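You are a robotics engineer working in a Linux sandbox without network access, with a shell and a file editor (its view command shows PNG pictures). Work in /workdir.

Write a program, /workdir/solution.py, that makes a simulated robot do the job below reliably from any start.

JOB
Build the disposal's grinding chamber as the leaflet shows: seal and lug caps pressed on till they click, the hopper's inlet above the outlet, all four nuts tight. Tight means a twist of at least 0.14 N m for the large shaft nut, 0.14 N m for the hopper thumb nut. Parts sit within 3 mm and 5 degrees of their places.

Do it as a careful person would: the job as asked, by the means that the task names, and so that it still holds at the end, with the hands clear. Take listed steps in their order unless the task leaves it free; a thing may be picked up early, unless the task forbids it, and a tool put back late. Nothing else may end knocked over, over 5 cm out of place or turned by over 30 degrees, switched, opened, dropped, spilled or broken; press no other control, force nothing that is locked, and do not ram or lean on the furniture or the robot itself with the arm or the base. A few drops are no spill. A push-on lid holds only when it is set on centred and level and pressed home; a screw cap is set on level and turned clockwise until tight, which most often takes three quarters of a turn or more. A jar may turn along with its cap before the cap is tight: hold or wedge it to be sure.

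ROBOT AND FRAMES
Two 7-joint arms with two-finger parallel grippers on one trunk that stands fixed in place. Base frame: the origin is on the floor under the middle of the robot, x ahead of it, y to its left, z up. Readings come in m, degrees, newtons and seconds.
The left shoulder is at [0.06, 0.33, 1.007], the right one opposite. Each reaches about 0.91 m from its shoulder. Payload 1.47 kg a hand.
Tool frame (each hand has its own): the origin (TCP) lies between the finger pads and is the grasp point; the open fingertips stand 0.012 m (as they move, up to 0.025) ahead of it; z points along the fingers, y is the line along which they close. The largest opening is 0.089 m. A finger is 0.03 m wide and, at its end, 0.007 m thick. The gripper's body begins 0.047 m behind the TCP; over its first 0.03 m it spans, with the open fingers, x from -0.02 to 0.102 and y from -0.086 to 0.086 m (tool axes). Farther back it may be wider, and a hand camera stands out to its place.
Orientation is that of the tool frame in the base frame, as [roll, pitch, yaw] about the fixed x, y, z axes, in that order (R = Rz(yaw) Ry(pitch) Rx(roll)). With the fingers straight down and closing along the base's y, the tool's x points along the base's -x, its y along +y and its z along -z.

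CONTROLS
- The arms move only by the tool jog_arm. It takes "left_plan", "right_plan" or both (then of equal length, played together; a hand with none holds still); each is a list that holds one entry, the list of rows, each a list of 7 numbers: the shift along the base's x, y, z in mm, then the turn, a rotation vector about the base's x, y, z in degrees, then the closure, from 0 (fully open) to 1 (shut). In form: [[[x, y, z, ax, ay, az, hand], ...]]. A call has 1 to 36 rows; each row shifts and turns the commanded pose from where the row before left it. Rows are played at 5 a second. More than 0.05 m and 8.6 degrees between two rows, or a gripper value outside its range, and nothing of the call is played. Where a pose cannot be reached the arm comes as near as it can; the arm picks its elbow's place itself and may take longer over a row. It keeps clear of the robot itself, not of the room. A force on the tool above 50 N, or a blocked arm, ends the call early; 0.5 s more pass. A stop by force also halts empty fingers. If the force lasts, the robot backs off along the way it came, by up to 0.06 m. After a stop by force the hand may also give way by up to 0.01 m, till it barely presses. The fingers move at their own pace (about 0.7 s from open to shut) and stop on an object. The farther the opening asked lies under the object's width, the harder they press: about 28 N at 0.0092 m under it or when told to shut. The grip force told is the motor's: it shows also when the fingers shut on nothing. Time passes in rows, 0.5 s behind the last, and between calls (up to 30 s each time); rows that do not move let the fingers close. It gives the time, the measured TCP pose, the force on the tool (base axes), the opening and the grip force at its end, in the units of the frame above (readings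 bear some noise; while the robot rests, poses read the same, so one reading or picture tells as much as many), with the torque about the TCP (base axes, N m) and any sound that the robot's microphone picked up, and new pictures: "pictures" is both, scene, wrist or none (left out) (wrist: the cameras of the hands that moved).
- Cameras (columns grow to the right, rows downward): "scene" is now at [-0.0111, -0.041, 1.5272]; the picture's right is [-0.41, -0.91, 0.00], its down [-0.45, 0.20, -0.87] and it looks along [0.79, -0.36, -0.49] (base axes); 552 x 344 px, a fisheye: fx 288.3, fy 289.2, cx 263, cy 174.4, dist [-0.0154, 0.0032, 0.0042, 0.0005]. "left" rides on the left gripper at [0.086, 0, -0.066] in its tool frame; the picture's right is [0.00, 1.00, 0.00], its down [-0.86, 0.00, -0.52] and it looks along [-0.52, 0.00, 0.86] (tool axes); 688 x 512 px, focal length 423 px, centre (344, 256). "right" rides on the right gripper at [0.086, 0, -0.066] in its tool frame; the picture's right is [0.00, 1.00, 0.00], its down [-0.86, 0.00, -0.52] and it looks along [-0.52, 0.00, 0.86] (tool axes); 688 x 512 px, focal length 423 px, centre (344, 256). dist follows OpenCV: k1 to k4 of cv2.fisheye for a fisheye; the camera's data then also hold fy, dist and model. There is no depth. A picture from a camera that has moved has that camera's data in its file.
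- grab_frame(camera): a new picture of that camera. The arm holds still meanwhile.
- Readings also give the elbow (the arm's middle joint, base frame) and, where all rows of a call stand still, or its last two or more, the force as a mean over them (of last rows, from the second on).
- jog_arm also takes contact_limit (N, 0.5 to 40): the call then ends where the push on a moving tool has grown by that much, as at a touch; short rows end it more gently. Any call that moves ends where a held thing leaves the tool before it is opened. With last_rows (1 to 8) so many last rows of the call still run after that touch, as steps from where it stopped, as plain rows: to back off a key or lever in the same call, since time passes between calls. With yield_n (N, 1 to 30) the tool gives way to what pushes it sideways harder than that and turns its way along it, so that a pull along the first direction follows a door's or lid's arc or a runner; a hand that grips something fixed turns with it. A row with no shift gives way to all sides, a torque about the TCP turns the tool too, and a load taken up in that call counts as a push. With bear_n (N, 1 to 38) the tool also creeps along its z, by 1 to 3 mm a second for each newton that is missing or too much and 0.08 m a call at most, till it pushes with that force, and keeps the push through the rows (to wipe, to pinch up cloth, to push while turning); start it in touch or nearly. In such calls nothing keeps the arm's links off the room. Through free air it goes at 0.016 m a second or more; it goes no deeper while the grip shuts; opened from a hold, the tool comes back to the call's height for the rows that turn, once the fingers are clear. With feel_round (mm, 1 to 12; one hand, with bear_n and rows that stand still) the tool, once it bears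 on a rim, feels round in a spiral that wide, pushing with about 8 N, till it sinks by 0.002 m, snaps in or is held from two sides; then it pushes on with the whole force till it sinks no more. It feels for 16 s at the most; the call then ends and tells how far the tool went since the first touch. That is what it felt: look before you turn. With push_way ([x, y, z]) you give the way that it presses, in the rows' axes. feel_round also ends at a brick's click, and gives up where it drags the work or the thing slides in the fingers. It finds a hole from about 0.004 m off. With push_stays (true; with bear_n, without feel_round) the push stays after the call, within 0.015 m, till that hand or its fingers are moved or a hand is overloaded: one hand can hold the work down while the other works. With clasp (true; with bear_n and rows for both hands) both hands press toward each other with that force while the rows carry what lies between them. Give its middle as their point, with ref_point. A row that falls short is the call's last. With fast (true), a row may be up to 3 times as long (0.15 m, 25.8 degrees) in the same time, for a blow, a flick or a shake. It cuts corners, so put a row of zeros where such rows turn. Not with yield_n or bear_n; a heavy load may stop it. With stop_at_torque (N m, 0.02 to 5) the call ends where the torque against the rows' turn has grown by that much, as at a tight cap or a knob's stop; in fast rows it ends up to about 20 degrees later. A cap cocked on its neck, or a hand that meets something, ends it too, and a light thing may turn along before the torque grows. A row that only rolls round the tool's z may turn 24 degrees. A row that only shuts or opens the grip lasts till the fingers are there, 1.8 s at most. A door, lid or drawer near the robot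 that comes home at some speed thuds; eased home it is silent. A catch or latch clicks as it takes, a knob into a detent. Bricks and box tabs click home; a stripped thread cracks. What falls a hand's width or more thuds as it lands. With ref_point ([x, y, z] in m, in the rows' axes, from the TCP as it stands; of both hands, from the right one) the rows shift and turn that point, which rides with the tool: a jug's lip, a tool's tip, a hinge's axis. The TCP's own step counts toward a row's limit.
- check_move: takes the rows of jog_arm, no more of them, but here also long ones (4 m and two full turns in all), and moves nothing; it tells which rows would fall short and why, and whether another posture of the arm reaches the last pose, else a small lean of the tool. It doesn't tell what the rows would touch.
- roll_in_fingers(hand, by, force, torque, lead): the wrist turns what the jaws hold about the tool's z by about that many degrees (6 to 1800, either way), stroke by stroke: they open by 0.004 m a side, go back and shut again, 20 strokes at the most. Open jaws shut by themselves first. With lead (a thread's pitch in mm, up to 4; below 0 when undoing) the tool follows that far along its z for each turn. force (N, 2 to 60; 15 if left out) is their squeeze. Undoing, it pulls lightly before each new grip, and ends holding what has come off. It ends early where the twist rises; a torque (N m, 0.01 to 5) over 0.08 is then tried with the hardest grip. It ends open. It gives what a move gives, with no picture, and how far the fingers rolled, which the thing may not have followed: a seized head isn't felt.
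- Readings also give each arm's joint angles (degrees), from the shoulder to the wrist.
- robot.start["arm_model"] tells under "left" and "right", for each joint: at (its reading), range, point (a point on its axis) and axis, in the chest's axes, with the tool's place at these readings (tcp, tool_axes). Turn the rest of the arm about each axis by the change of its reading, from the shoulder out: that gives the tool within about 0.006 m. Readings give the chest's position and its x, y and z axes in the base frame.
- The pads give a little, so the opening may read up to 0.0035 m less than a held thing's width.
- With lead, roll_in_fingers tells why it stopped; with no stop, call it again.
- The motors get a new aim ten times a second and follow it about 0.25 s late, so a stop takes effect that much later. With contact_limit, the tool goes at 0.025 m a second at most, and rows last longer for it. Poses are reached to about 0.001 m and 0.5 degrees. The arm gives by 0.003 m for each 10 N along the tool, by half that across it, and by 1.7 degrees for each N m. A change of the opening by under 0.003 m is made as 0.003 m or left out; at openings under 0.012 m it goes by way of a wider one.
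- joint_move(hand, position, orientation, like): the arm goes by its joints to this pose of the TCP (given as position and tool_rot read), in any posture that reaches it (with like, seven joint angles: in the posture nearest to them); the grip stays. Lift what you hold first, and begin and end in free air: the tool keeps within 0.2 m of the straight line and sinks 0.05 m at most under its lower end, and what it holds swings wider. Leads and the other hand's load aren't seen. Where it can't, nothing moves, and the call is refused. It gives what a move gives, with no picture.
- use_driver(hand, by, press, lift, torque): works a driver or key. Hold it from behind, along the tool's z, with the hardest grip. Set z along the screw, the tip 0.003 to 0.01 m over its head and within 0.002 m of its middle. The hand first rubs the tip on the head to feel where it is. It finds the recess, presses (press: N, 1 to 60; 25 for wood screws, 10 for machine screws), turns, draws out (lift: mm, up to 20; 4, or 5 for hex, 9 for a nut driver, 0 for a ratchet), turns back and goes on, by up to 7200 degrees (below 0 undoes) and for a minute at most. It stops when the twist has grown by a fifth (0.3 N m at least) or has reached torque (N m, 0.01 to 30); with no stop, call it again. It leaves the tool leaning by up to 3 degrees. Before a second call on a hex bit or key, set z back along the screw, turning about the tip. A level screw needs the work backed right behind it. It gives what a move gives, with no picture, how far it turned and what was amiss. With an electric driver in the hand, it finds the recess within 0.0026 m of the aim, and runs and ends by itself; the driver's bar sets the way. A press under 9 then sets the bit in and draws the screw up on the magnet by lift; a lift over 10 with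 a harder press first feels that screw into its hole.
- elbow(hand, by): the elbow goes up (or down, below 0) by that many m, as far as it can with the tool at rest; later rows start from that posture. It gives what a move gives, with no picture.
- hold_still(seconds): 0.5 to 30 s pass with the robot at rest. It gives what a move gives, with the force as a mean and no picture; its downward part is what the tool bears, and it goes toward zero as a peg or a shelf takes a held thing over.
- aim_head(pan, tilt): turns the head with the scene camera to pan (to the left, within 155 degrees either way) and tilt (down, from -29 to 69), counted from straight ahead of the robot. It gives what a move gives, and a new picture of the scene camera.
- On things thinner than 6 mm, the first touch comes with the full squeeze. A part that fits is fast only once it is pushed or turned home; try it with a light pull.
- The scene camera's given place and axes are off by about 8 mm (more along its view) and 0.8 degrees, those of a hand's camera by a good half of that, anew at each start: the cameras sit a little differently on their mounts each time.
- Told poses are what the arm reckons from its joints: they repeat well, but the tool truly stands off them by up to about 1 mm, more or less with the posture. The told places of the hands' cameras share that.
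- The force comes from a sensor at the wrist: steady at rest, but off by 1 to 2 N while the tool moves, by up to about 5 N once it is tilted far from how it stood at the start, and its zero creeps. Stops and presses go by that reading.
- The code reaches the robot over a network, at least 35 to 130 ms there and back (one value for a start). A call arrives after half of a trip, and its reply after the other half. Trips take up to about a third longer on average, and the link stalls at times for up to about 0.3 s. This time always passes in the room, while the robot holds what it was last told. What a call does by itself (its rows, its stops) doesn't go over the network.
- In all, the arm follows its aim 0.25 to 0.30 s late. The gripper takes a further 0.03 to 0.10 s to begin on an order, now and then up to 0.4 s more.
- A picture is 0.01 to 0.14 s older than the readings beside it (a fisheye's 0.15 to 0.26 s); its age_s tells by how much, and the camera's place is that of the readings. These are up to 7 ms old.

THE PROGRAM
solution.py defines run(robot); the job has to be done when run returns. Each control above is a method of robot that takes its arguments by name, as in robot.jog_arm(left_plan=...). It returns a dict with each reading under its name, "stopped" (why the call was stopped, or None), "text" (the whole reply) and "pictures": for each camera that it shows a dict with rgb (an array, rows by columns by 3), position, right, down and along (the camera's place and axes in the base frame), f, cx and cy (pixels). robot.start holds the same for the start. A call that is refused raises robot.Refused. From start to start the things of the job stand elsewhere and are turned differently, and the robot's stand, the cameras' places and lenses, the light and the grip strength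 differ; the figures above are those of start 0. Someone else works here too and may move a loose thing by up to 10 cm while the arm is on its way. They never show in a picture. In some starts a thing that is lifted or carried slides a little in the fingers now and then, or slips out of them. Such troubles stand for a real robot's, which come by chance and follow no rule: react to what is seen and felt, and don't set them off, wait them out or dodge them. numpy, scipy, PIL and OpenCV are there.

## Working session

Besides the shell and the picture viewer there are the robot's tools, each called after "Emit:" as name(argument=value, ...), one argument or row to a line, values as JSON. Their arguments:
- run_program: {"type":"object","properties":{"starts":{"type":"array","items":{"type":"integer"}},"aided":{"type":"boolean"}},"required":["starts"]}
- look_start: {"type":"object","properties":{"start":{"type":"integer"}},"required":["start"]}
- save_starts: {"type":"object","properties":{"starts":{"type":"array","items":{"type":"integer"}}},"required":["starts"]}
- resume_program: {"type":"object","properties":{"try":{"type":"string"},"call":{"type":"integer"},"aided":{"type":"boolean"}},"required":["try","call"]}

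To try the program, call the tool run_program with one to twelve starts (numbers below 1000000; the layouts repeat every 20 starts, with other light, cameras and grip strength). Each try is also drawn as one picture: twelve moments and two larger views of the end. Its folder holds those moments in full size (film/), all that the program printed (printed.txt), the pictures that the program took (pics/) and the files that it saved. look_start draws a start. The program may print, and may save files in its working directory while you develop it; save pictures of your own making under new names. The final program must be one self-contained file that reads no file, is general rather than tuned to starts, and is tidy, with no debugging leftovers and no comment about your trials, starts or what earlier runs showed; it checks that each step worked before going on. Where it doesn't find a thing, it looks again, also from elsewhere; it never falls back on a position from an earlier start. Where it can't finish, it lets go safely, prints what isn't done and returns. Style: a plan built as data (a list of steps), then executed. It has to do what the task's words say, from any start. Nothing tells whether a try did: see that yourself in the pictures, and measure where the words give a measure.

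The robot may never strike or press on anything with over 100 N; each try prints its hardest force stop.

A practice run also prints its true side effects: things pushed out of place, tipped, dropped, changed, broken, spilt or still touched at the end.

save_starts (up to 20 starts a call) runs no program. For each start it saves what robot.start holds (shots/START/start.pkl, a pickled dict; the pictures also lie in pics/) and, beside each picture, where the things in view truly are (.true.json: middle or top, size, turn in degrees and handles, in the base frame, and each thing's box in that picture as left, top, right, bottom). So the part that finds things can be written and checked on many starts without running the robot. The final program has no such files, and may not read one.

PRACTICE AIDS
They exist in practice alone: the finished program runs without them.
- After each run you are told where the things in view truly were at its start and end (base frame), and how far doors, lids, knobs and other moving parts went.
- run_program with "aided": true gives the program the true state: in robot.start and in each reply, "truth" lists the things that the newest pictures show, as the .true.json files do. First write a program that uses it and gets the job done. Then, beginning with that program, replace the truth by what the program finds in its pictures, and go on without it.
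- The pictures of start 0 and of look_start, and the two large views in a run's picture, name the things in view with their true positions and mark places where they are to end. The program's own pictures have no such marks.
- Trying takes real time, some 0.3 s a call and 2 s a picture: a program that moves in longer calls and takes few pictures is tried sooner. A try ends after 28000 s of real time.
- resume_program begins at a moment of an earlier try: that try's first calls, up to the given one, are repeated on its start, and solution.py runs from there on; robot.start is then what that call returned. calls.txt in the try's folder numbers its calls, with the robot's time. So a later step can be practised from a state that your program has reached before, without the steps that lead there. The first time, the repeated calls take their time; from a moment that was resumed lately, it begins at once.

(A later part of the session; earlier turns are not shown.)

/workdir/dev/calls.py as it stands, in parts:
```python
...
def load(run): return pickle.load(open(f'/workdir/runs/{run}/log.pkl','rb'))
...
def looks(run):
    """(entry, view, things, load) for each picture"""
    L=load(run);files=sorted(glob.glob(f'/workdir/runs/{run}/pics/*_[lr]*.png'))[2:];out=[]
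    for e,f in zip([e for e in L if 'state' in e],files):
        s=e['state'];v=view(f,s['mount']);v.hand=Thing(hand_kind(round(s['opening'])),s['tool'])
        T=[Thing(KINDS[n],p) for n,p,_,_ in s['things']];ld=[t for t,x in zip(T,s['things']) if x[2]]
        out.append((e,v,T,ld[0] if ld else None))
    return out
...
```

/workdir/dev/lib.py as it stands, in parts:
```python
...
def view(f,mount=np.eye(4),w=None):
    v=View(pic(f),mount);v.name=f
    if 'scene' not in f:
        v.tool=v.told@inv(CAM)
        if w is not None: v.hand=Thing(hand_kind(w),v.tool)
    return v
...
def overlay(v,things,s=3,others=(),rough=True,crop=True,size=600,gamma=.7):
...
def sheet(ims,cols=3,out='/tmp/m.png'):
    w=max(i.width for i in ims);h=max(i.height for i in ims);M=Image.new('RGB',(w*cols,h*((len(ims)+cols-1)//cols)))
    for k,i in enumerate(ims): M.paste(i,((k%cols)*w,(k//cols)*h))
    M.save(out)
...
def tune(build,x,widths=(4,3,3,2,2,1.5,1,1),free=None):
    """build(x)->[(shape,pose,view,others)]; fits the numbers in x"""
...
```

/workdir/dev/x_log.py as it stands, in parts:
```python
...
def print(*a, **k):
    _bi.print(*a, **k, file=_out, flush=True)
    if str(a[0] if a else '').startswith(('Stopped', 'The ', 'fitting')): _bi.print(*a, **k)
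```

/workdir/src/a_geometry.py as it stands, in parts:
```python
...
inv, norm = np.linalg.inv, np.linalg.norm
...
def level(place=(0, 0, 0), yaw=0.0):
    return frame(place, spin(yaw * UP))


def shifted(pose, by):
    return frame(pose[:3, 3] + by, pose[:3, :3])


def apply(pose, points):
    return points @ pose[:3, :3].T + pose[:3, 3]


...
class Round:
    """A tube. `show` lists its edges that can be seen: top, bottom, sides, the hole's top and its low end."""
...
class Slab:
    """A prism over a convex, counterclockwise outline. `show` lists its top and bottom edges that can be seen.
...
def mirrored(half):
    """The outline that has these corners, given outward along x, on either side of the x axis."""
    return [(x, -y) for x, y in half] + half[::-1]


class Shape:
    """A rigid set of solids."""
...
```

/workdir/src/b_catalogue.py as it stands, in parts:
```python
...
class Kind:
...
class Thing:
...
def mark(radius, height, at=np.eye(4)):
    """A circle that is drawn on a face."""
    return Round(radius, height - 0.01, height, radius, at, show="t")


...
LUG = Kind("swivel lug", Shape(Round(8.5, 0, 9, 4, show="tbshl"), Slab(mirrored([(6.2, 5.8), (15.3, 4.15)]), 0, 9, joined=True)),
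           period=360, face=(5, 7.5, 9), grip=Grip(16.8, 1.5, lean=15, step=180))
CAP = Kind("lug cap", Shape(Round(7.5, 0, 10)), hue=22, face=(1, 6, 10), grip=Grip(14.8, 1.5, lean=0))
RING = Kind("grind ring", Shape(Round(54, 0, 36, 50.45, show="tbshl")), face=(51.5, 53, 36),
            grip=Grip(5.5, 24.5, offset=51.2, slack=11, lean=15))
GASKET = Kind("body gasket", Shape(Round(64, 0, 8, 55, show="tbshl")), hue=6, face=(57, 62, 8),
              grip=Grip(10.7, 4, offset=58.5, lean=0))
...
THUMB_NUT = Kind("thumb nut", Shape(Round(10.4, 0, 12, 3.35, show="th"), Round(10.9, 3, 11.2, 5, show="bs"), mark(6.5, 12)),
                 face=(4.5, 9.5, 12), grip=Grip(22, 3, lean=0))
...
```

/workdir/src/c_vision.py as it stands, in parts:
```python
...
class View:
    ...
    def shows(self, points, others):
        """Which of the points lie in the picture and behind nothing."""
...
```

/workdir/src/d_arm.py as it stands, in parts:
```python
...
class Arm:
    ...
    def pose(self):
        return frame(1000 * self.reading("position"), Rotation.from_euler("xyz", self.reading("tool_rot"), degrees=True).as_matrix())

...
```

Emit:
run_program(
  starts=[1,3],
  aided=true,
)

```text
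start 1: the program ran to its end; ended at 592 s after 372 calls; force stops 0; side effects: none; picture: runs/019_start1/film.png
truly, at the start (base frame, m): compact disposal motor middle [0.447, -0.023, 0.825], turned -93.0 degrees; shaft spacer middle [0.288, -0.281, 0.749], turned -90.0 degrees; flywheel middle [0.506, -0.374, 0.754], turned -90.0 degrees; swivel lug middle [0.347, -0.229, 0.748], turned -90.0 degrees; swivel lug middle [0.346, -0.285, 0.748], turned -90.0 degrees; grind ring middle [0.503, -0.252, 0.762], turned -90.0 degrees; body gasket middle [0.375, 0.305, 0.756], turned -92.0 degrees; hopper middle [0.525, 0.247, 0.796], turned -92.0 degrees; shaft seal middle [0.289, -0.225, 0.748], turned -90.0 degrees; large shaft nut middle [0.288, -0.337, 0.75], turned -90.0 degrees; lug cap middle [0.346, -0.338, 0.749], turned -90.0 degrees; lug cap middle [0.346, -0.394, 0.749], turned -90.0 degrees; hopper thumb nut middle [0.288, -0.393, 0.75], turned -90.0 degrees; hopper thumb nut middle [0.404, -0.282, 0.75], turned -90.0 degrees; hopper thumb nut middle [0.404, -0.338, 0.75], turned -90.0 degrees; flywheel tray middle [0.406, -0.31, 0.745], turned -90.0 degrees
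truly, at the end (base frame, m): compact disposal motor middle [0.447, -0.023, 0.825], turned -93.0 degrees; flywheel middle [0.445, -0.022, 0.89], turned -100.0 degrees; grind ring middle [0.445, -0.023, 0.879], turned -63.0 degrees; body gasket middle [0.396, 0.306, 0.756], turned -112.0 degrees; hopper middle [0.525, 0.247, 0.796], turned -92.0 degrees; large shaft nut middle [0.445, -0.023, 0.907], turned 25.0 degrees; hopper thumb nut middle [0.288, -0.393, 0.75], turned -90.0 degrees; hopper thumb nut middle [0.404, -0.282, 0.75], turned -90.0 degrees; hopper thumb nut middle [0.404, -0.338, 0.75], turned -90.0 degrees; hopper tray middle [0.463, 0.267, 0.746], turned -92.0 degrees; flywheel tray middle [0.406, -0.31, 0.745], turned -90.0 degrees
fitting a body gasket: stopped in row 4 (left hand): the held thing left the tool; the commanded pose is now the measured one
Stopped while fitting a body gasket: stopped in row 4 (left hand): the held thing left the tool; the commanded pose is now the measured one.

start 3: the program ran to its end; ended at 500 s after 222 calls; force stops 0; side effects: cham shaft nut is still touched; picture: runs/019_start3/film.png
truly, at the start (base frame, m): compact disposal motor middle [0.679, -0.068, 0.825], turned -95.0 degrees; shaft spacer middle [0.573, -0.329, 0.749], turned -88.0 degrees; flywheel middle [0.794, -0.414, 0.754], turned -88.0 degrees; swivel lug middle [0.629, -0.275, 0.748], turned -88.0 degrees; swivel lug middle [0.631, -0.33, 0.748], turned -88.0 degrees; grind ring middle [0.786, -0.292, 0.762], turned -88.0 degrees; body gasket middle [0.642, 0.255, 0.756], turned -96.0 degrees; hopper middle [0.788, 0.187, 0.796], turned -96.0 degrees; shaft seal middle [0.571, -0.273, 0.748], turned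 -88.0 degrees; large shaft nut middle [0.575, -0.385, 0.75], turned -88.0 degrees; lug cap middle [0.633, -0.383, 0.749], turned -88.0 degrees; lug cap middle [0.635, -0.439, 0.749], turned -88.0 degrees; hopper thumb nut middle [0.577, -0.441, 0.75], turned -88.0 degrees; hopper thumb nut middle [0.689, -0.325, 0.75], turned -88.0 degrees; hopper thumb nut middle [0.691, -0.381, 0.75], turned -88.0 degrees; flywheel tray middle [0.692, -0.353, 0.745], turned -88.0 degrees
truly, at the end (base frame, m): compact disposal motor middle [0.613, -0.084, 0.825], turned -95.0 degrees; flywheel middle [0.612, -0.084, 0.89], turned -94.0 degrees; grind ring middle [0.786, -0.292, 0.762], turned -88.0 degrees; body gasket middle [0.642, 0.255, 0.756], turned -96.0 degrees; hopper middle [0.788, 0.187, 0.796], turned -96.0 degrees; large shaft nut middle [0.611, -0.084, 0.907], turned 0.0 degrees; flywheel tray middle [0.692, -0.353, 0.745], turned -88.0 degrees; hopper tray middle [0.728, 0.211, 0.746], turned -96.0 degrees
fitting a shaft nut: the nut does not get tight
Stopped while fitting a shaft nut: the nut does not get tight.
```

```bash
cd /workdir; tail -4 runs/019_start3/out.txt | head -2 | cut -c1-1400;  grep -v "firm\|spot" runs/019_start1/out.txt | cut -c1-900 | tail -52 | head -50; cd dev; python3 calls.py 019_start1 362 | cut -c1-250; tail -8 ../runs/019_start1/out.txt | cut -c1-150
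```

```text
  down [0.07 0.23 9.02] [-0.2  0.3  0.3]
[342 0.00 z9.6 F3][570 0.02 z9.6 F3][798 0.01 z8.0 F0][1026 0.01 z8.4 F3][1254 0.02 z6.5 F1][1482 0.01 z6.1 F0][1710 0.02 z5.1 F0][1938 0.01 z4.7 F0][2166 0.19 z3.9 F3][2280 0.05 z2.8 F1][2508 0.02 z3.0 F1][2736 0.00 z2.9 F1][2964 0.00 z2.7 F1][3192 0.02 z3.5 F3][3420 0.00 z3.0 F2][3648 0.01 z2.6 F0][3876 0.05 z3.5 F3][4104 0.02 z2.9 F0][4332 0.01 z2.8 F0][4560 0.01 z3.3 F1][4788 0.02 z3.2 F0][5016 0.04 z2.7 F3][5244 0.02 z3.2 F1]fitting a shaft nut: the nut does not get tight
PICK shaft spacer right cost 0.0 lean 0 az 0 158.1
  grip 26.1 27.4 [-0.4  0.1 -0.2] [ 0.  -0.9 -0.4]
  track motor [-0.11 -0.13 -0.02] -0.01 0.83
  down [ 0.53 -0.    0.46] [-0.4  0.3  0.2]
  CONFIRM [0.59 0.24 0.21] 0.0 0.83
PICK flywheel right cost 1.5 lean 0 az 60 198.1
  grip 27.3 28.3 [-1.4 -0.2  0.1] [-0.3 -0.2  0.2]
  track motor [ 0.06 -0.03 -0.  ] -0.0 0.82
  down [-0.16 -0.26  0.84] [-0.5  0.1 -2.5]
  CONFIRM [0.01 0.   0.98] -0.1 0.9
PICK shaft nut right cost 1.2 lean 0 az -15 236.4
  grip 25.2 27.8 [-0.5  0.1  0. ] [-0.3  0.3 -0.4]
  track motor [ 0.06  0.02 -0.11] 0.02 0.8
  down [-0.11  0.41  9.03] [-0.2  0.1  0.5]
[342 0.05 z9.5 F2][570 0.04 z9.4 F2][798 0.00 z8.3 F0][1026 0.00 z8.0 F0][1254 0.04 z7.0 F2][1482 0.04 z6.7 F3][1710 0.00 z4.9 F0][1938 0.00 z4.8 F0][2166 0.12 z4.0 F0][2280 0.34 z3.0 F1][2394 0.32 z3.0 F2] stroke 114
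  CONFIRM [ 0.4  -0.35  1.76] -0.0 0.95
PICK swivel lug right cost 2.3 lean 0 az 89 362.7
  grip 16.8 27.7 [-0.1 -0.1 -0.1] [-0.1  0.4  0.1]
  track flywheel [-0.34 -0.14  0.94] 0.01 0.89
  down [0.08 0.49 6.74] [-0.3 -0.6 -0.3]
  again [-0.11  0.41 -0.75] [-0.8 -0.9  3.3]
  CONFIRM [ 0.18  0.37 -1.02] -0.1 0.81
PICK swivel lug right cost 2.7 lean 0 az 89 400.2
  grip 16.8 28.1 [-0.7 -0.1 -0.1] [-0.   0.   0.3]
  track flywheel [-0.33  0.63 -0.04] -0.3 0.91
  down [ 0.25 -0.66 -0.65] [-0.3 -0.1  0.6]
  CONFIRM [ 0.57  0.09 -0.75] -0.2 0.77
PICK lug cap right cost 1.0 lean 0 az 0 435.7
  touched [-0.1 -0.6 -0.7]
  grip 14.8 27.8 [-0.6 -0.2 -0.2] [ 0.2 -1.1  0.6]
  track flywheel [ 0.67 -0.02  0.03] 0.58 0.92
  down [ 0.59  0.24 -0.53] [-0.5 -0.4  0.4]
  press True [ 1.5 -0.1 -1. ] [-5.3 -6.7 24.1]
  CONFIRM [0.35 0.04 0.06] 0.0 0.28
PICK lug cap right cost 1.1 lean 0 az -15 481.2
  grip 14.8 28.0 [-0.5  0.  -0.2] [-0.7  0.2 -0.5]
  track flywheel [ 0.01 -0.02  0.  ] -0.34 0.54
  down [0.1  0.61 4.21] [-0.5  0.1  1.1]
  again [0.4  0.71 4.11] [-0.9  0.1  1.5]
  press False [ 1.5  0.1 -5. ] [-8.3 -6.7 23.3]
  press False [-1.  -0.  -5.3] [-10.5 -10.5  36.3]
  CONFIRM [ 0.18 -0.02 -0.  ] 0.0 0.28
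PICK grind ring right cost 4.3 lean 0 az 15 532.8
  grip 6.1 27.5 [-0.1 -0.3  0.1] [0.  0.2 0.4]
  track motor [-0.28  0.02  0.12] -0.04 0.86
  down [0.42 0.2  0.36] [-0.7  0.3 -1.7]
  CONFIRM [0.3 0.5 0.4] -0.0 0.92
PICK body gasket left cost 5.1 lean 0 az -15 105.6
  grip 10.4 28.0 [ 0.1 -0.4 -0.3] [-0.2  0.1  0.3]
fitting a body gasket: stopped in row 4 (left hand): the held thing left the tool; the commanded pose is now the measured one
363 583 jog_a l 7 [   0.2    0.3 -146.6   -0.    -0.1    0.1]  -> [359.6 248.6 822.3] az-15 w20.9 F [ 0.7 -0.1  0.2] M0.02 
364 585 jog_a l 6 [ -0.1   0.4 -22.5  -0.1  -0.2   0.1] {'contact_limit': 4.0} -> [359.4 249.8 799.7] az-15 w20.9 F [ 0.3 -0.5  0. ] M0.02 
367 587 jog_a l 2 [-0.1 -1.  -9.8 -0.1  0.3 -0. ]  -> [359.6 248.4 789.9] az-15 w20.9 F [ 0.6 -0.1  0.3] M0.03 
368 588 jog_a l 4 [ 0.   0.3 -7.6 -0.1 -0.2  0.1] {'contact_limit': 4.0} -> [359.4 248.6 782.5] az-15 w20.9 F [ 0.1 -0.1  0.2] M0.02 
369 590 jog_a l 1 [0. 0. 0. 0. 0. 0.]  -> [359.4 248.8 782.6] az-15 w10.4 F [ 0.1 -0.4 -0.3] M0.03 
372 592 jog_a l 4 [ 0.  0. 40.  0.  0.  0.]  -> [359.5 249.2 814.4] az-15 w0.0 F [-0.1  0.1 -0.4] M0.03 stopped in row 4 (left hand): the held thing left the tool; the commanded pose is now the measured one
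PICK body gasket left cost 5.1 lean 0 az -15 105.6
  spot [-0.08  0.1   0.18] 0.0 0.96
  spot [ 0.06 -0.25  0.48] 0.0 0.79
  grip 10.4 28.0 [ 0.1 -0.4 -0.3] [-0.2  0.1  0.3]
  firm [-0.14  0.14 -0.28] [ 0.4  0.1 -0. ] 0.87  slid [-0.22  0.18 -0.43] [0.4 0.2 0. ] 0.88
fitting a body gasket: stopped in row 4 (left hand): the held thing left the tool; the commanded pose is now the measured one
Stopped while fitting a body gasket: stopped in row 4 (left hand): the held thing left the tool; the commanded pose is now the measured one.
Not done: fitting a body gasket; fitting a hopper; fitting a thumb nut; fitting a thumb nut; fitting a thumb nut; pushing the motor back to its place;
```

```bash
cd /workdir/dev; python3 calls.py 019_start3 | grep heard | cut -c1-220; python3 calls.py 019_start1 280 330 | cut -c1-230; python3 - <<'EOF'
from calls import *
A=looks('019_start1');ims=[]
for e,v,T,ld in A:
    if 205<e['n']<345: print(e['n'],[(x['name'][:8],x['centre'],x['yaw'],x['tilt']) for x in e['reply'].get('truth',[]) if x['name'] in('flywheel','lug cap','swivel lug') and (x['centre'][2]>.8 or x['centre'][1]>-.2)])
sel=[a for a in A if a[0]['n']>280 and a[0]['state']['where'][-1] in('insert','confirm')][:4]+A[-2:]
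sheet([overlay(v,[],1,size=660) for e,v,T,ld in sel],3)
EOF
```

```text
112 185 jog_a r 12 [0. 0. 0. 0. 0. 0.] {'bear_n': 24} -> [612.5 -83.4 894.2] az25 w22.5 F [-7.1 -2.5 22.8] M0.03  heard: snap
280 468 jog_a r 1 [0. 0. 0. 0. 0. 0.]  -> [446.2   9.3 920.4] az87 w23.2 F [-0.6  0.3 -0.1] M-0.01 
281 470 jog_a r 3 [ 0.4 -1.2 14.8 -0.5  0.2  0. ]  -> [447.2   8.5 935.1] az87 w23.2 F [-0.6  0.2 -0.4] M-0.01 
282 471 jog_a r 1 [0. 0. 0. 0. 0. 0.]  -> [447.    8.5 934.9] az87 w0.0 F [-0.4  0.  -0.3] M-0.01 
283 473 jog_a r 7 [-0.4 -0.4 -9.2  0.   0.2  0. ] {'contact_limit': 4.0} -> [447.    7.9 929.2] az87 w0.0 F [-1.1 -0.2  0.8] M-0.01 stopped in row 7 (right hand): the force on the tool changed by as much as was asked; the commande
284 476 jog_a r 12 [0. 0. 0. 0. 0. 0.] {'bear_n': 24} -> [448.1   8.  926.7] az87 w0.0 F [-5.3 -6.7 24.1] M-0.04  heard: snap
285 477 jog_a r 2 [-1.5  0.1  7.   0.   0.4  0.1]  -> [447.8   8.1 927.2] az87 w0.0 F [-0.4 -4.1 12.2] M0.01 
286 479 jog_a r 1 [0. 0. 0. 0. 0. 0.]  -> [447.7   7.9 927.7] az87 w24.9 F [-0.4 -0.2 -0.1] M0.00 
287 480 jog_a r 2 [ 0.  0. 20.  0.  0.  0.]  -> [444.3   8.1 939. ] az87 w24.9 F [-0.6  0.1 -0.1] M-0.01 
290 483 jog_a r 2 [ 0.   0.  42.3  0.   0.   0. ]  -> [444.8   8.3 981.2] az87 w24.9 F [-0.7  0.  -0.3] M-0.01 
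291 485 joint r    -> [ 346.  -395.2  981.9] az-15 w24.9 F [-0.7  0.3 -0.1] M-0.01 
292 486 jog_a r 1 [0. 0. 0. 0. 0. 0.]  -> [ 346.4 -394.8  982.1] az-15 w24.9 F [-0.9  0.3 -0.1] M0.00 
295 490 jog_a r 8 [  -1.     0.8 -172.4   -0.2   -0.     0. ]  -> [ 345.4 -393.3  808.5] az-15 w24.9 F [-0.6 -0.6 -0.4] M0.00 
296 491 jog_a r 5 [  0.   -0.7 -16.3   0.1   0.2   0. ] {'contact_limit': 4.0} -> [ 345.6 -394.   792.3] az-15 w24.9 F [-0.4 -0.1  0. ] M-0.01 
299 494 jog_a r 3 [  1.2  -0.2 -10.    0.1   0.2   0. ]  -> [ 347.1 -394.9  782.9] az-15 w24.9 F [-0.7 -0.2 -0.4] M0.00 
300 496 jog_a r 7 [ -0.5   0.7 -13.2   0.1  -0.2  -0. ] {'contact_limit': 4.0} -> [ 346.1 -394.2  769.4] az-15 w24.9 F [-0.5  0.  -0.2] M-0.01 
301 497 jog_a r 1 [0. 0. 0. 0. 0. 0.]  -> [ 345.9 -394.   769.2] az-15 w14.8 F [-0.5  0.  -0.2] M0.00 
304 500 jog_a r 4 [ 0.  0. 40.  0.  0.  0.]  -> [ 345.5 -393.6  809.7] az-15 w14.8 F [-0.5  0.  -0.3] M-0.01 
307 504 jog_a r 8 [  0.    0.  173.2   0.    0.    0. ]  -> [ 345.7 -394.2  981.7] az-15 w14.8 F [-0.8 -0.3 -0.5] M-0.02 
308 506 joint r    -> [442.6 -53.1 982.3] az87 w14.8 F [-0.5 -0.1 -0.2] M-0.01 
309 507 jog_a r 3 [  0.1  -0.6 -48.9   0.1  -0.1  -0.1]  -> [443.1 -54.2 933.7] az87 w14.8 F [-0.5  0.  -0.3] M-0.01 
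312 509 jog_a r 2 [-0.2  0.4 -5.5  0.1 -0.  -0.2]  -> [443.2 -54.1 928.2] az87 w14.8 F [-0.8  0.  -0.2] M-0.01 
313 511 jog_a r 7 [ -0.2   0.1 -11.3   0.1  -0.   -0.3] {'contact_limit': 4.0} -> [443.1 -53.4 924.1] az86 w14.8 F [-0.5  0.1  1.1] M-0.01 stopped in row 6 (right hand): the force on the tool changed by as much as was asked; the c
314 513 jog_a r 5 [ 0.   0.  -7.2  0.   0.   0. ] {'contact_limit': 6} -> [443.4 -53.3 924. ] az86 w14.8 F [-0.9  0.1  1.5] M-0.01 stopped in row 4 (right hand): the force on the tool changed by as much as was asked; the commanded
315 514 jog_a r 1 [0. 0. 0. 0. 0. 0.]  -> [442.7 -53.8 923.5] az86 w22.9 F [-0.6 -0.1  0. ] M-0.01 
316 515 jog_a r 1 [0. 0. 0. 0. 0. 0.]  -> [442.7 -53.7 923.6] az86 w22.9 F [-0.6  0.   0. ] M-0.01 
317 516 jog_a r 2 [ 0.5 -0.1 11.6  0.1 -0.1  0. ]  -> [443.4 -54.4 935.4] az86 w22.9 F [-0.3  0.2 -0.2] M-0.01 
318 517 jog_a r 1 [0. 0. 0. 0. 0. 0.]  -> [443.3 -54.4 935.4] az86 w0.0 F [-0.4  0.3 -0.3] M0.00 
319 519 jog_a r 7 [-0.1  0.6 -9.7 -0.4  0.3  0. ] {'contact_limit': 4.0} -> [443.  -53.1 925.1] az86 w0.0 F [-0.6  0.1  0.2] M-0.01 
320 522 jog_a r 12 [0. 0. 0. 0. 0. 0.] {'bear_n': 24} -> [444.7 -53.7 922.7] az87 w0.0 F [-8.3 -6.7 23.3] M0.11 
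321 523 jog_a r 3 [-1.5 -0.1 11.   0.1  0.1 -0.2]  -> [443.9 -53.2 923.5] az86 w0.0 F [ 0.9 -1.5  5. ] M-0.02 
322 524 jog_a r 2 [-0.7 -0.6  2.2  0.   0.2  0.4] {'contact_limit': 4.0} -> [441.8 -53.7 923.5] az86 w0.0 F [ 0.9 -0.3  2.3] M-0.01 
323 527 jog_a r 12 [0. 0. 0. 0. 0. 0.] {'bear_n': 36} -> [442.2 -53.8 922.4] az87 w0.0 F [-10.5 -10.5  36.3] M0.14 
324 529 jog_a r 3 [ 1.   0.  11.3 -0.1  0.2 -0.3]  -> [442.6 -53.6 922.7] az86 w0.0 F [-4.  -4.5 16.9] M0.05 
325 530 jog_a r 1 [0. 0. 0. 0. 0. 0.]  -> [441.8 -53.6 923.2] az86 w24.9 F [-0.4  0.2  0.1] M-0.01 
326 532 jog_a r 2 [ 0.  0. 20.  0.  0.  0.]  -> [441.8 -53.8 934.5] az86 w24.9 F [-0.6  0.3  0. ] M-0.01 
329 535 jog_a r 3 [ 0.   0.  47.3  0.   0.   0. ]  -> [441.8 -53.8 982. ] az86 w24.9 F [-0.5  0.2 -0.1] M-0.01 
330 537 joint r    -> [ 515.4 -300.7  981.2] az15 w24.9 F [-0.7  0.1 -0.2] M-0.01 
210 [('flywheel', [0.445, -0.023, 0.89], -93.0, 0)]
213 [('flywheel', [0.445, -0.023, 0.89], -93.0, 0)]
218 [('flywheel', [0.445, -0.023, 0.89], -93.0, 0), ('swivel l', [0.447, 0.004, 0.912], -93.0, 0)]
225 [('flywheel', [0.445, -0.023, 0.89], -94.0, 0), ('swivel l', [0.447, 0.005, 0.889], -94.0, 0)]
230 [('flywheel', [0.445, -0.023, 0.89], -94.0, 0)]
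234 [('flywheel', [0.445, -0.023, 0.89], -94.0, 0)]
239 [('flywheel', [0.445, -0.023, 0.89], -94.0, 0)]
242 [('flywheel', [0.445, -0.023, 0.89], -94.0, 0)]
247 [('flywheel', [0.445, -0.023, 0.89], -94.0, 0), ('swivel l', [0.447, 0.005, 0.889], -94.0, 0), ('swivel l', [0.443, -0.056, 0.913], -93.0, 0)]
253 [('flywheel', [0.445, -0.023, 0.89], -93.0, 0), ('swivel l', [0.446, 0.005, 0.889], -93.0, 0), ('swivel l', [0.443, -0.057, 0.889], -94.0, 0)]
258 [('flywheel', [0.445, -0.023, 0.89], -93.0, 0), ('swivel l', [0.443, -0.057, 0.889], -94.0, 0)]
262 [('flywheel', [0.445, -0.023, 0.89], -93.0, 0), ('swivel l', [0.443, -0.057, 0.889], -94.0, 0)]
268 [('flywheel', [0.445, -0.023, 0.89], -93.0, 0), ('swivel l', [0.443, -0.057, 0.889], -94.0, 0)]
271 [('flywheel', [0.445, -0.023, 0.89], -93.0, 0), ('swivel l', [0.443, -0.057, 0.889], -94.0, 0)]
276 [('flywheel', [0.445, -0.023, 0.89], -93.0, 0), ('swivel l', [0.446, 0.005, 0.889], -93.0, 0), ('swivel l', [0.443, -0.057, 0.889], -94.0, 0), ('lug cap', [0.446, 0.008, 0.914], -4.0, 0)]
289 [('flywheel', [0.445, -0.023, 0.89], -101.0, 0), ('swivel l', [0.45, 0.004, 0.889], -101.0, 0), ('swivel l', [0.439, -0.056, 0.889], -102.0, 0), ('lug cap', [0.451, 0.007, 0.899], -8.0, 0)]
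294 [('flywheel', [0.445, -0.023, 0.89], -101.0, 0), ('swivel l', [0.439, -0.056, 0.889], -102.0, 0)]
298 [('flywheel', [0.445, -0.023, 0.89], -101.0, 0), ('swivel l', [0.439, -0.056, 0.889], -102.0, 0)]
303 [('flywheel', [0.445, -0.023, 0.89], -101.0, 0), ('swivel l', [0.439, -0.056, 0.889], -102.0, 0)]
306 [('flywheel', [0.445, -0.023, 0.89], -101.0, 0), ('swivel l', [0.439, -0.056, 0.889], -102.0, 0)]
311 [('flywheel', [0.445, -0.023, 0.89], -101.0, 0), ('swivel l', [0.45, 0.004, 0.889], -101.0, 0), ('swivel l', [0.439, -0.056, 0.889], -102.0, 0), ('lug cap', [0.451, 0.007, 0.899], -8.0, 0), ('lug cap', [0.443, -0.054, 0.914], 12.0, 0)]
328 [('flywheel', [0.445, -0.022, 0.89], -101.0, 0), ('swivel l', [0.45, 0.005, 0.889], -101.0, 0), ('swivel l', [0.438, -0.056, 0.889], -101.0, 0), ('lug cap', [0.451, 0.008, 0.899], -8.0, 0), ('lug cap', [0.469, -0.048, 0.889], -159.0, 180)]
333 [('flywheel', [0.445, -0.022, 0.89], -101.0, 0), ('swivel l', [0.438, -0.056, 0.889], -101.0, 0)]
337 [('flywheel', [0.445, -0.022, 0.89], -101.0, 0), ('swivel l', [0.438, -0.056, 0.889], -101.0, 0)]
342 [('flywheel', [0.445, -0.022, 0.89], -101.0, 0), ('swivel l', [0.438, -0.056, 0.889], -101.0, 0)]
```

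View /tmp/m.png

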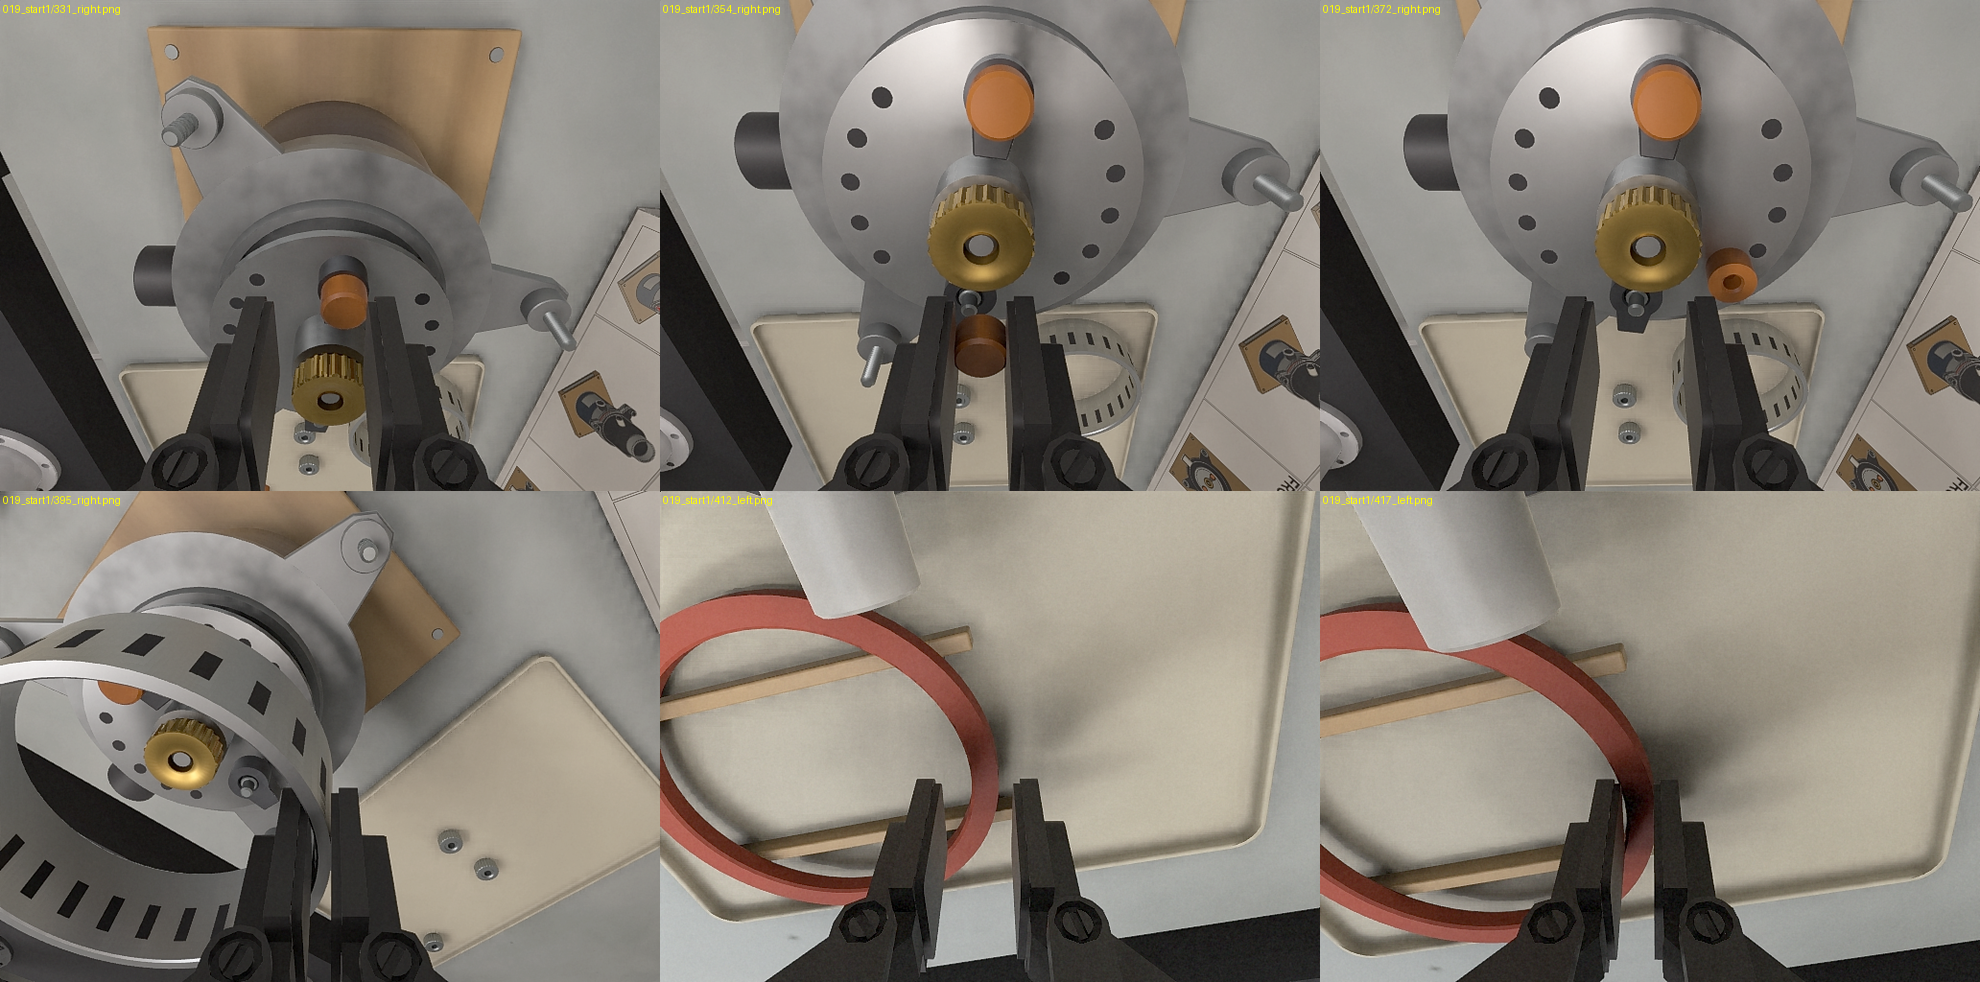

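```bash
cd /workdir; grep -n "def pick" -A8 runs/010_start1/solution.py | cut -c1-220; grep -n -i "gasket" runs/010_start1/solution.py runs/011_start1/solution.py runs/012_start1/solution.py | cut -c1-300; grep -n -i "gasket" runs/010_start1/printed.txt runs/011_start1/printed.txt | cut -c1-200 | head; cd dev; python3 - <<'EOF'
from calls import *
L=load('019_start1');print(L[-1]['reply']['text'][:600]);
for e in L[-8:]: print(e['n'],e['name'],[(x['centre'],x['yaw'],x['tilt'],x['foot_top_z']) for x in e['reply'].get('truth',[]) if 'gasket' in x['name']])
ims=[]
for f in ('019_start1/pics/417_left','010_start1/pics/257_left','010_start1/pics/262_left','010_start1/pics/265_left'):
    v=view(f'../runs/{f}.png');ims.append(Image.fromarray(((v.rgb/255.)**.6*255).astype('uint8')).crop((224,230,464,470)).resize((480,480),Image.LANCZOS))
sheet(ims,4)
EOF
```

```text
97:    def pick(s,p,az,w,tip=1.5):
98-        R=attitude(az,0);s.jm([p[0]/1000,p[1]/1000,0.93],R);s.grip(w+12);s.show('open %s'%(w+12));s.go([p[0]/1000,p[1]/1000,(p[2]+tip+25+10)/1000]);s.up(-10,step=4,contact_limit=5);s.grip(0);s.show('grip');s.go([p[0]/
99-def truth(o,*names):
100-    for t in o['truth']:
101-        if any(n in t['name'] for n in names): print('    ',t['name'],t['centre'],t['yaw'],t['tilt'],t['foot_top_z'])
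102-import pickle
103-ST=pickle.load(open('/workdir/shots/1/start.pkl','rb'))
104-M=np.array([444.8,-23.25,860.9]);my=-93.34
105-def U(a): return np.array([np.cos(np.radians(a)),np.sin(np.radians(a)),0])
runs/010_start1/solution.py:117:    L.jm([p[0]/1000,p[1]/1000,0.93],attitude(0,0));L.grip(24);L.go([p[0]/1000,p[1]/1000,(760+25+10)/1000]);L.pic();L.up(-14,step=2,contact_limit=3);L.grip(0);L.show('grip');truth(L.pic(),'gasket');L.go([p[0]/1000,p[1]/1000,.98]);truth(L.pic(),'gasket');L.show('lifted'
runs/010_start1/solution.py:119:    L.up(-22,step=1,contact_limit=3);L.show('down');truth(L.pic(),'gasket');L.grip(16);truth(L.pic(),'gasket');L.show('open');L.up(60);truth(L.pic(),'gasket','ring')
runs/011_start1/solution.py:114:    L.up(-17,step=1,contact_limit=3);L.show('down');truth(L.pic(),'gasket');L.grip(16);truth(L.pic(),'gasket');L.show('open');L.up(60);truth(L.pic(),'gasket','ring')
runs/011_start1/solution.py:120:    L.up(-48,step=2,contact_limit=4);L.show('down');truth(L.pic(),'hopper','gasket');leave(L,10,'hopper')
runs/010_start1/printed.txt:5:     body gasket [0.376, 0.306, 0.756] -91.0 0 [0.752, 0.76]
runs/010_start1/printed.txt:6:     body gasket [0.376, 0.306, 0.955] -91.0 0 [0.951, 0.959]
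runs/010_start1/printed.txt:10:     body gasket [0.446, -0.023, 0.9] -91.0 1 [0.895, 0.905]
runs/010_start1/printed.txt:11:     body gasket [0.445, -0.023, 0.888] -91.0 12 [0.871, 0.905]
runs/010_start1/printed.txt:14:     body gasket [0.445, -0.023, 0.888] -91.0 12 [0.871, 0.905]
runs/011_start1/printed.txt:3:     body gasket [0.446, -0.023, 0.9] -91.0 0 [0.896, 0.905]
runs/011_start1/printed.txt:4:     body gasket [0.445, -0.023, 0.888] -92.0 12 [0.868, 0.908]
runs/011_start1/printed.txt:7:     body gasket [0.445, -0.023, 0.888] -92.0 12 [0.868, 0.908]
runs/011_start1/printed.txt:27:     body gasket [0.444, -0.023, 0.865] -92.0 0 [0.861, 0.869]
clock: 592.2
left_position: [0.3595, 0.2492, 0.8144]
left_tool_rot: [179.8, -0.2, -14.8]
left_force: [-0.1, 0.1, -0.4]
left_moment: [-0.01, 0.0, 0.03]
left_opening: 0.0
left_finger_force: 22.8
left_joint angles: [14.3, -14.0, 0.8, 160.6, 0.7, 33.3, -0.2]
left_elbow: [0.0399, 0.3341, 1.3041]
right_position: [0.3006, -0.3403, 1.0696]
right_tool_rot: [-179.9, 0.0, 0.2]
right_force: [-0.3, 0.0, 0.1]
right_moment: [-0.01, -0.05, -0.01]
right_opening: 0.0148
right_finger_force: 0.1
right_joint angles: [-33.6, -50.9, 18.4, 137.5, 14.3, 91.9, -21.5]
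right_elbow: [-0.0942, -0.2079, 1.2299]
left joints 
365 hold_still [([0.375, 0.305, 0.756], -92.0, 0, [0.752, 0.76])]
366 grab_frame [([0.375, 0.305, 0.756], -92.0, 0, [0.752, 0.76])]
367 jog_arm [([0.375, 0.305, 0.756], -92.0, 0, [0.752, 0.76])]
368 jog_arm [([0.375, 0.305, 0.756], -92.0, 0, [0.752, 0.76])]
369 jog_arm [([0.374, 0.305, 0.756], -92.0, 0, [0.752, 0.76])]
370 hold_still [([0.374, 0.305, 0.756], -92.0, 0, [0.752, 0.76])]
371 grab_frame [([0.374, 0.305, 0.756], -92.0, 0, [0.752, 0.76])]
372 jog_arm [([0.396, 0.306, 0.756], -112.0, 0, [0.752, 0.76])]
```

View /tmp/m.png

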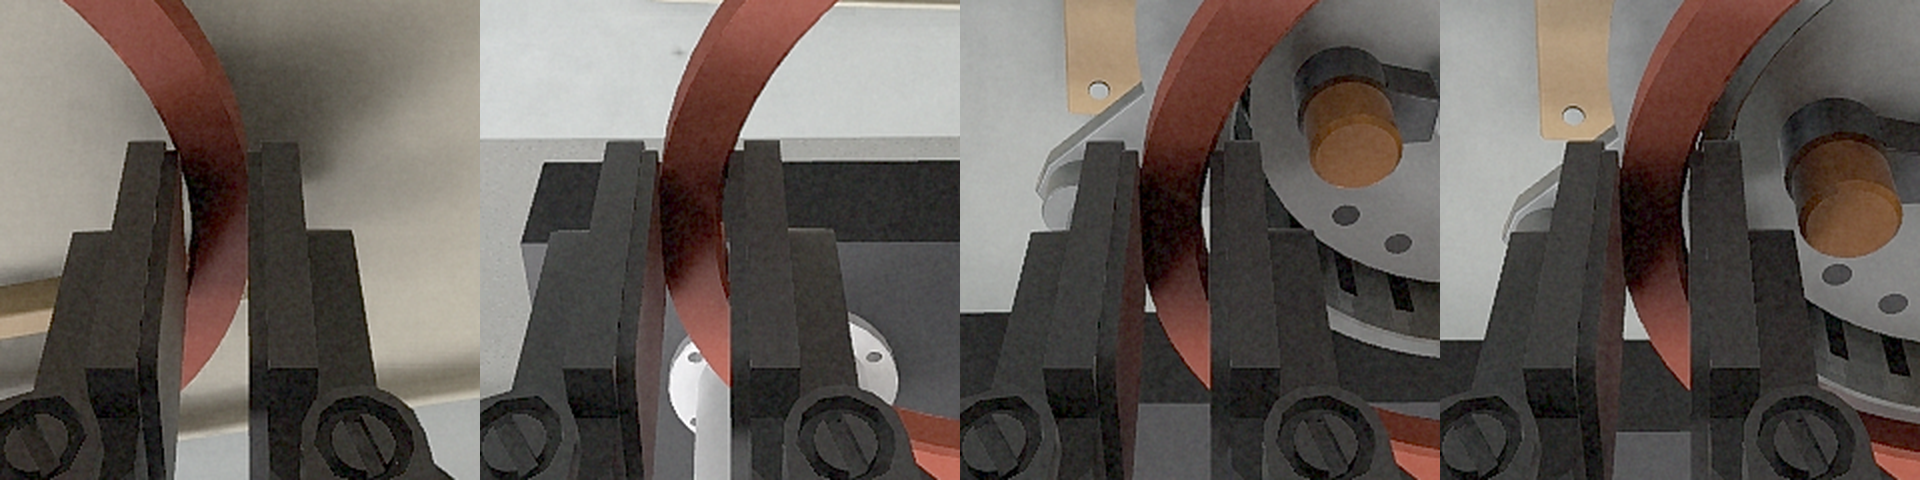

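```bash
cd /workdir/dev; head -2 ../runs/019_start1/out.txt; cat > t6.py <<'EOF'
from calls import *
def multi(A,side,kind,shape,x0,which=0,rng=(0,999),maxd=330,at=-1,z=None,mount=None,others=False,free=None):
    t0=[t for t in A[at][2] if t.kind is kind][which];V=[];P=t0.pose.copy()
    if z: P[2,3]=z
    for e,v,T,ld in A:
        if side in v.name and rng[0]<=e['n']<=rng[1] and norm(v.eye-t0.place)<maxd and v.shows(apply(t0.pose,t0.shape.skin),[ld] if ld and ld.kind is not kind else []).mean()>.5:
            V.append((v,[t for t in T if t.kind is not kind] if others else []))
            if mount is not None: v.mount=mount
    x=dict(x0,x=0,y=0,yaw=0);print(kind.name,len(V),P[:3,3],end=' ')
    def build(x): return [(shape(x),shifted(P,[x['x'],x['y'],0])@level(yaw=x['yaw']),v,o) for v,o in V]
    x=tune(build,x,free=[k for k in x if k!='yaw' or kind.period]);B=build(x);B.sort(key=lambda b:norm(b[2].eye-t0.place));return ([overlay(v,[Thing(Kind('',sh),T)],4,size=330,others=o) for sh,T,v,o in B[:6]]*6)[:6]
if __name__=='__main__':
    A=looks('019_start1');i=[k for k,a in enumerate(A) if a[0]['n']>85][0]
    ims=multi(A,'left',GASKET,lambda x:Shape(Round(x['r'],x['lo'],x['H'],x['h'],show='tbshl')),dict(r=64,lo=0,H=8,h=55),at=i,z=752,mount=L1,maxd=420,others=True,rng=(0,367))
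    ims+=multi(A,'right',RING,lambda x:Shape(Round(x['r'],x['lo'],x['H'],x['h'],show='tbshl')),dict(r=54,lo=0,H=36,h=50.45),at=i,z=744,maxd=420,rng=(0,338))
    for w in range(2): r=multi(A,'right',CAP,lambda x:Shape(Round(x['r'],x['lo'],x['H'])),dict(r=7.5,lo=0,H=10),w,at=i,z=744,rng=(0,262),maxd=200)
    ims+=r
    for w in range(2): r=multi(A,'right',LUG,lambda x:Shape(Round(x['r'],x['lo'],x['H'],x['h'],show="tbshl"), Slab(mirrored([(6.2, 5.8), (x['n'], 4.15)]), x['lo'], x['H'], joined=True)),dict(r=8.5,lo=0,H=9,h=4,n=15.3),w,at=i,z=744,rng=(0,207),maxd=200)
    ims+=r
    for w in range(3): r=multi(A,'right',THUMB_NUT,lambda x:Shape(Round(x['r1'],1,x['H'],x['h'],show='th'),Round(x['r2'],x['lo'],x['H']-1,5,show='bs'),mark(x['m'],x['H'])),dict(r1=10.3,r2=10.8,lo=3,H=12,h=3.35,m=6.5),w,at=i,z=744,maxd=220)
    ims+=r
    sheet(ims,6)
EOF
python3 t6.py
```

```text
CAL right [ 2.39 -0.08  6.57] [-0.42  0.05 -0.23] [444.85 -23.24 860.5 ] -93.22 0.89
CAL left [ 4.5   2.49 -4.24] [-0.07 -0.4   0.12] [374.77 305.41 752.86] -0.0 0.85
body gasket 10 [374.77 305.41 752.  ] {'r': 63.95, 'lo': 2.08, 'H': 8.32, 'h': 54.55, 'x': -0.04, 'y': 0.02, 'yaw': 0.0} 0.92
grind ring 16 [ 501.79 -252.39  744.  ] {'r': 53.99, 'lo': -0.07, 'H': 35.7, 'h': 50.25, 'x': 0.86, 'y': 0.06, 'yaw': 0.0} 0.74
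lug cap 9 [ 345.65 -338.59  744.  ] {'r': 7.43, 'lo': -0.43, 'H': 8.53, 'x': 0.6, 'y': 0.86, 'yaw': 0.0} 0.71
lug cap 4 [ 345.89 -394.56  744.  ] {'r': 7.41, 'lo': -0.17, 'H': 8.91, 'x': 0.41, 'y': 0.99, 'yaw': 0.0} 0.8
swivel lug 7 [ 345.7  -226.26  744.  ] {'r': 8.49, 'lo': -0.59, 'H': 8.65, 'h': 4.53, 'n': 15.21, 'x': 0.86, 'y': 0.61, 'yaw': 0.47} 0.77
swivel lug 10 [ 345.67 -282.27  744.  ] {'r': 8.47, 'lo': -0.61, 'H': 8.56, 'h': 4.47, 'n': 15.18, 'x': 0.74, 'y': 0.62, 'yaw': 0.37} 0.76
thumb nut 9 [ 403.72 -338.36  744.  ] {'r1': 10.42, 'r2': 10.88, 'lo': 2.56, 'H': 11.64, 'h': 3.34, 'm': 6.53, 'x': 0.4, 'y': 0.24, 'yaw': 0.0} 0.76
thumb nut 8 [ 403.64 -282.26  744.  ] {'r1': 10.44, 'r2': 11.03, 'lo': 2.6, 'H': 11.43, 'h': 3.37, 'm': 6.59, 'x': 0.66, 'y': 0.3, 'yaw': 0.0} 0.81
thumb nut 7 [ 287.48 -394.22  744.  ] {'r1': 10.37, 'r2': 10.89, 'lo': 2.82, 'H': 11.71, 'h': 3.3, 'm': 6.56, 'x': 0.78, 'y': 0.55, 'yaw': 0.0} 0.82
```

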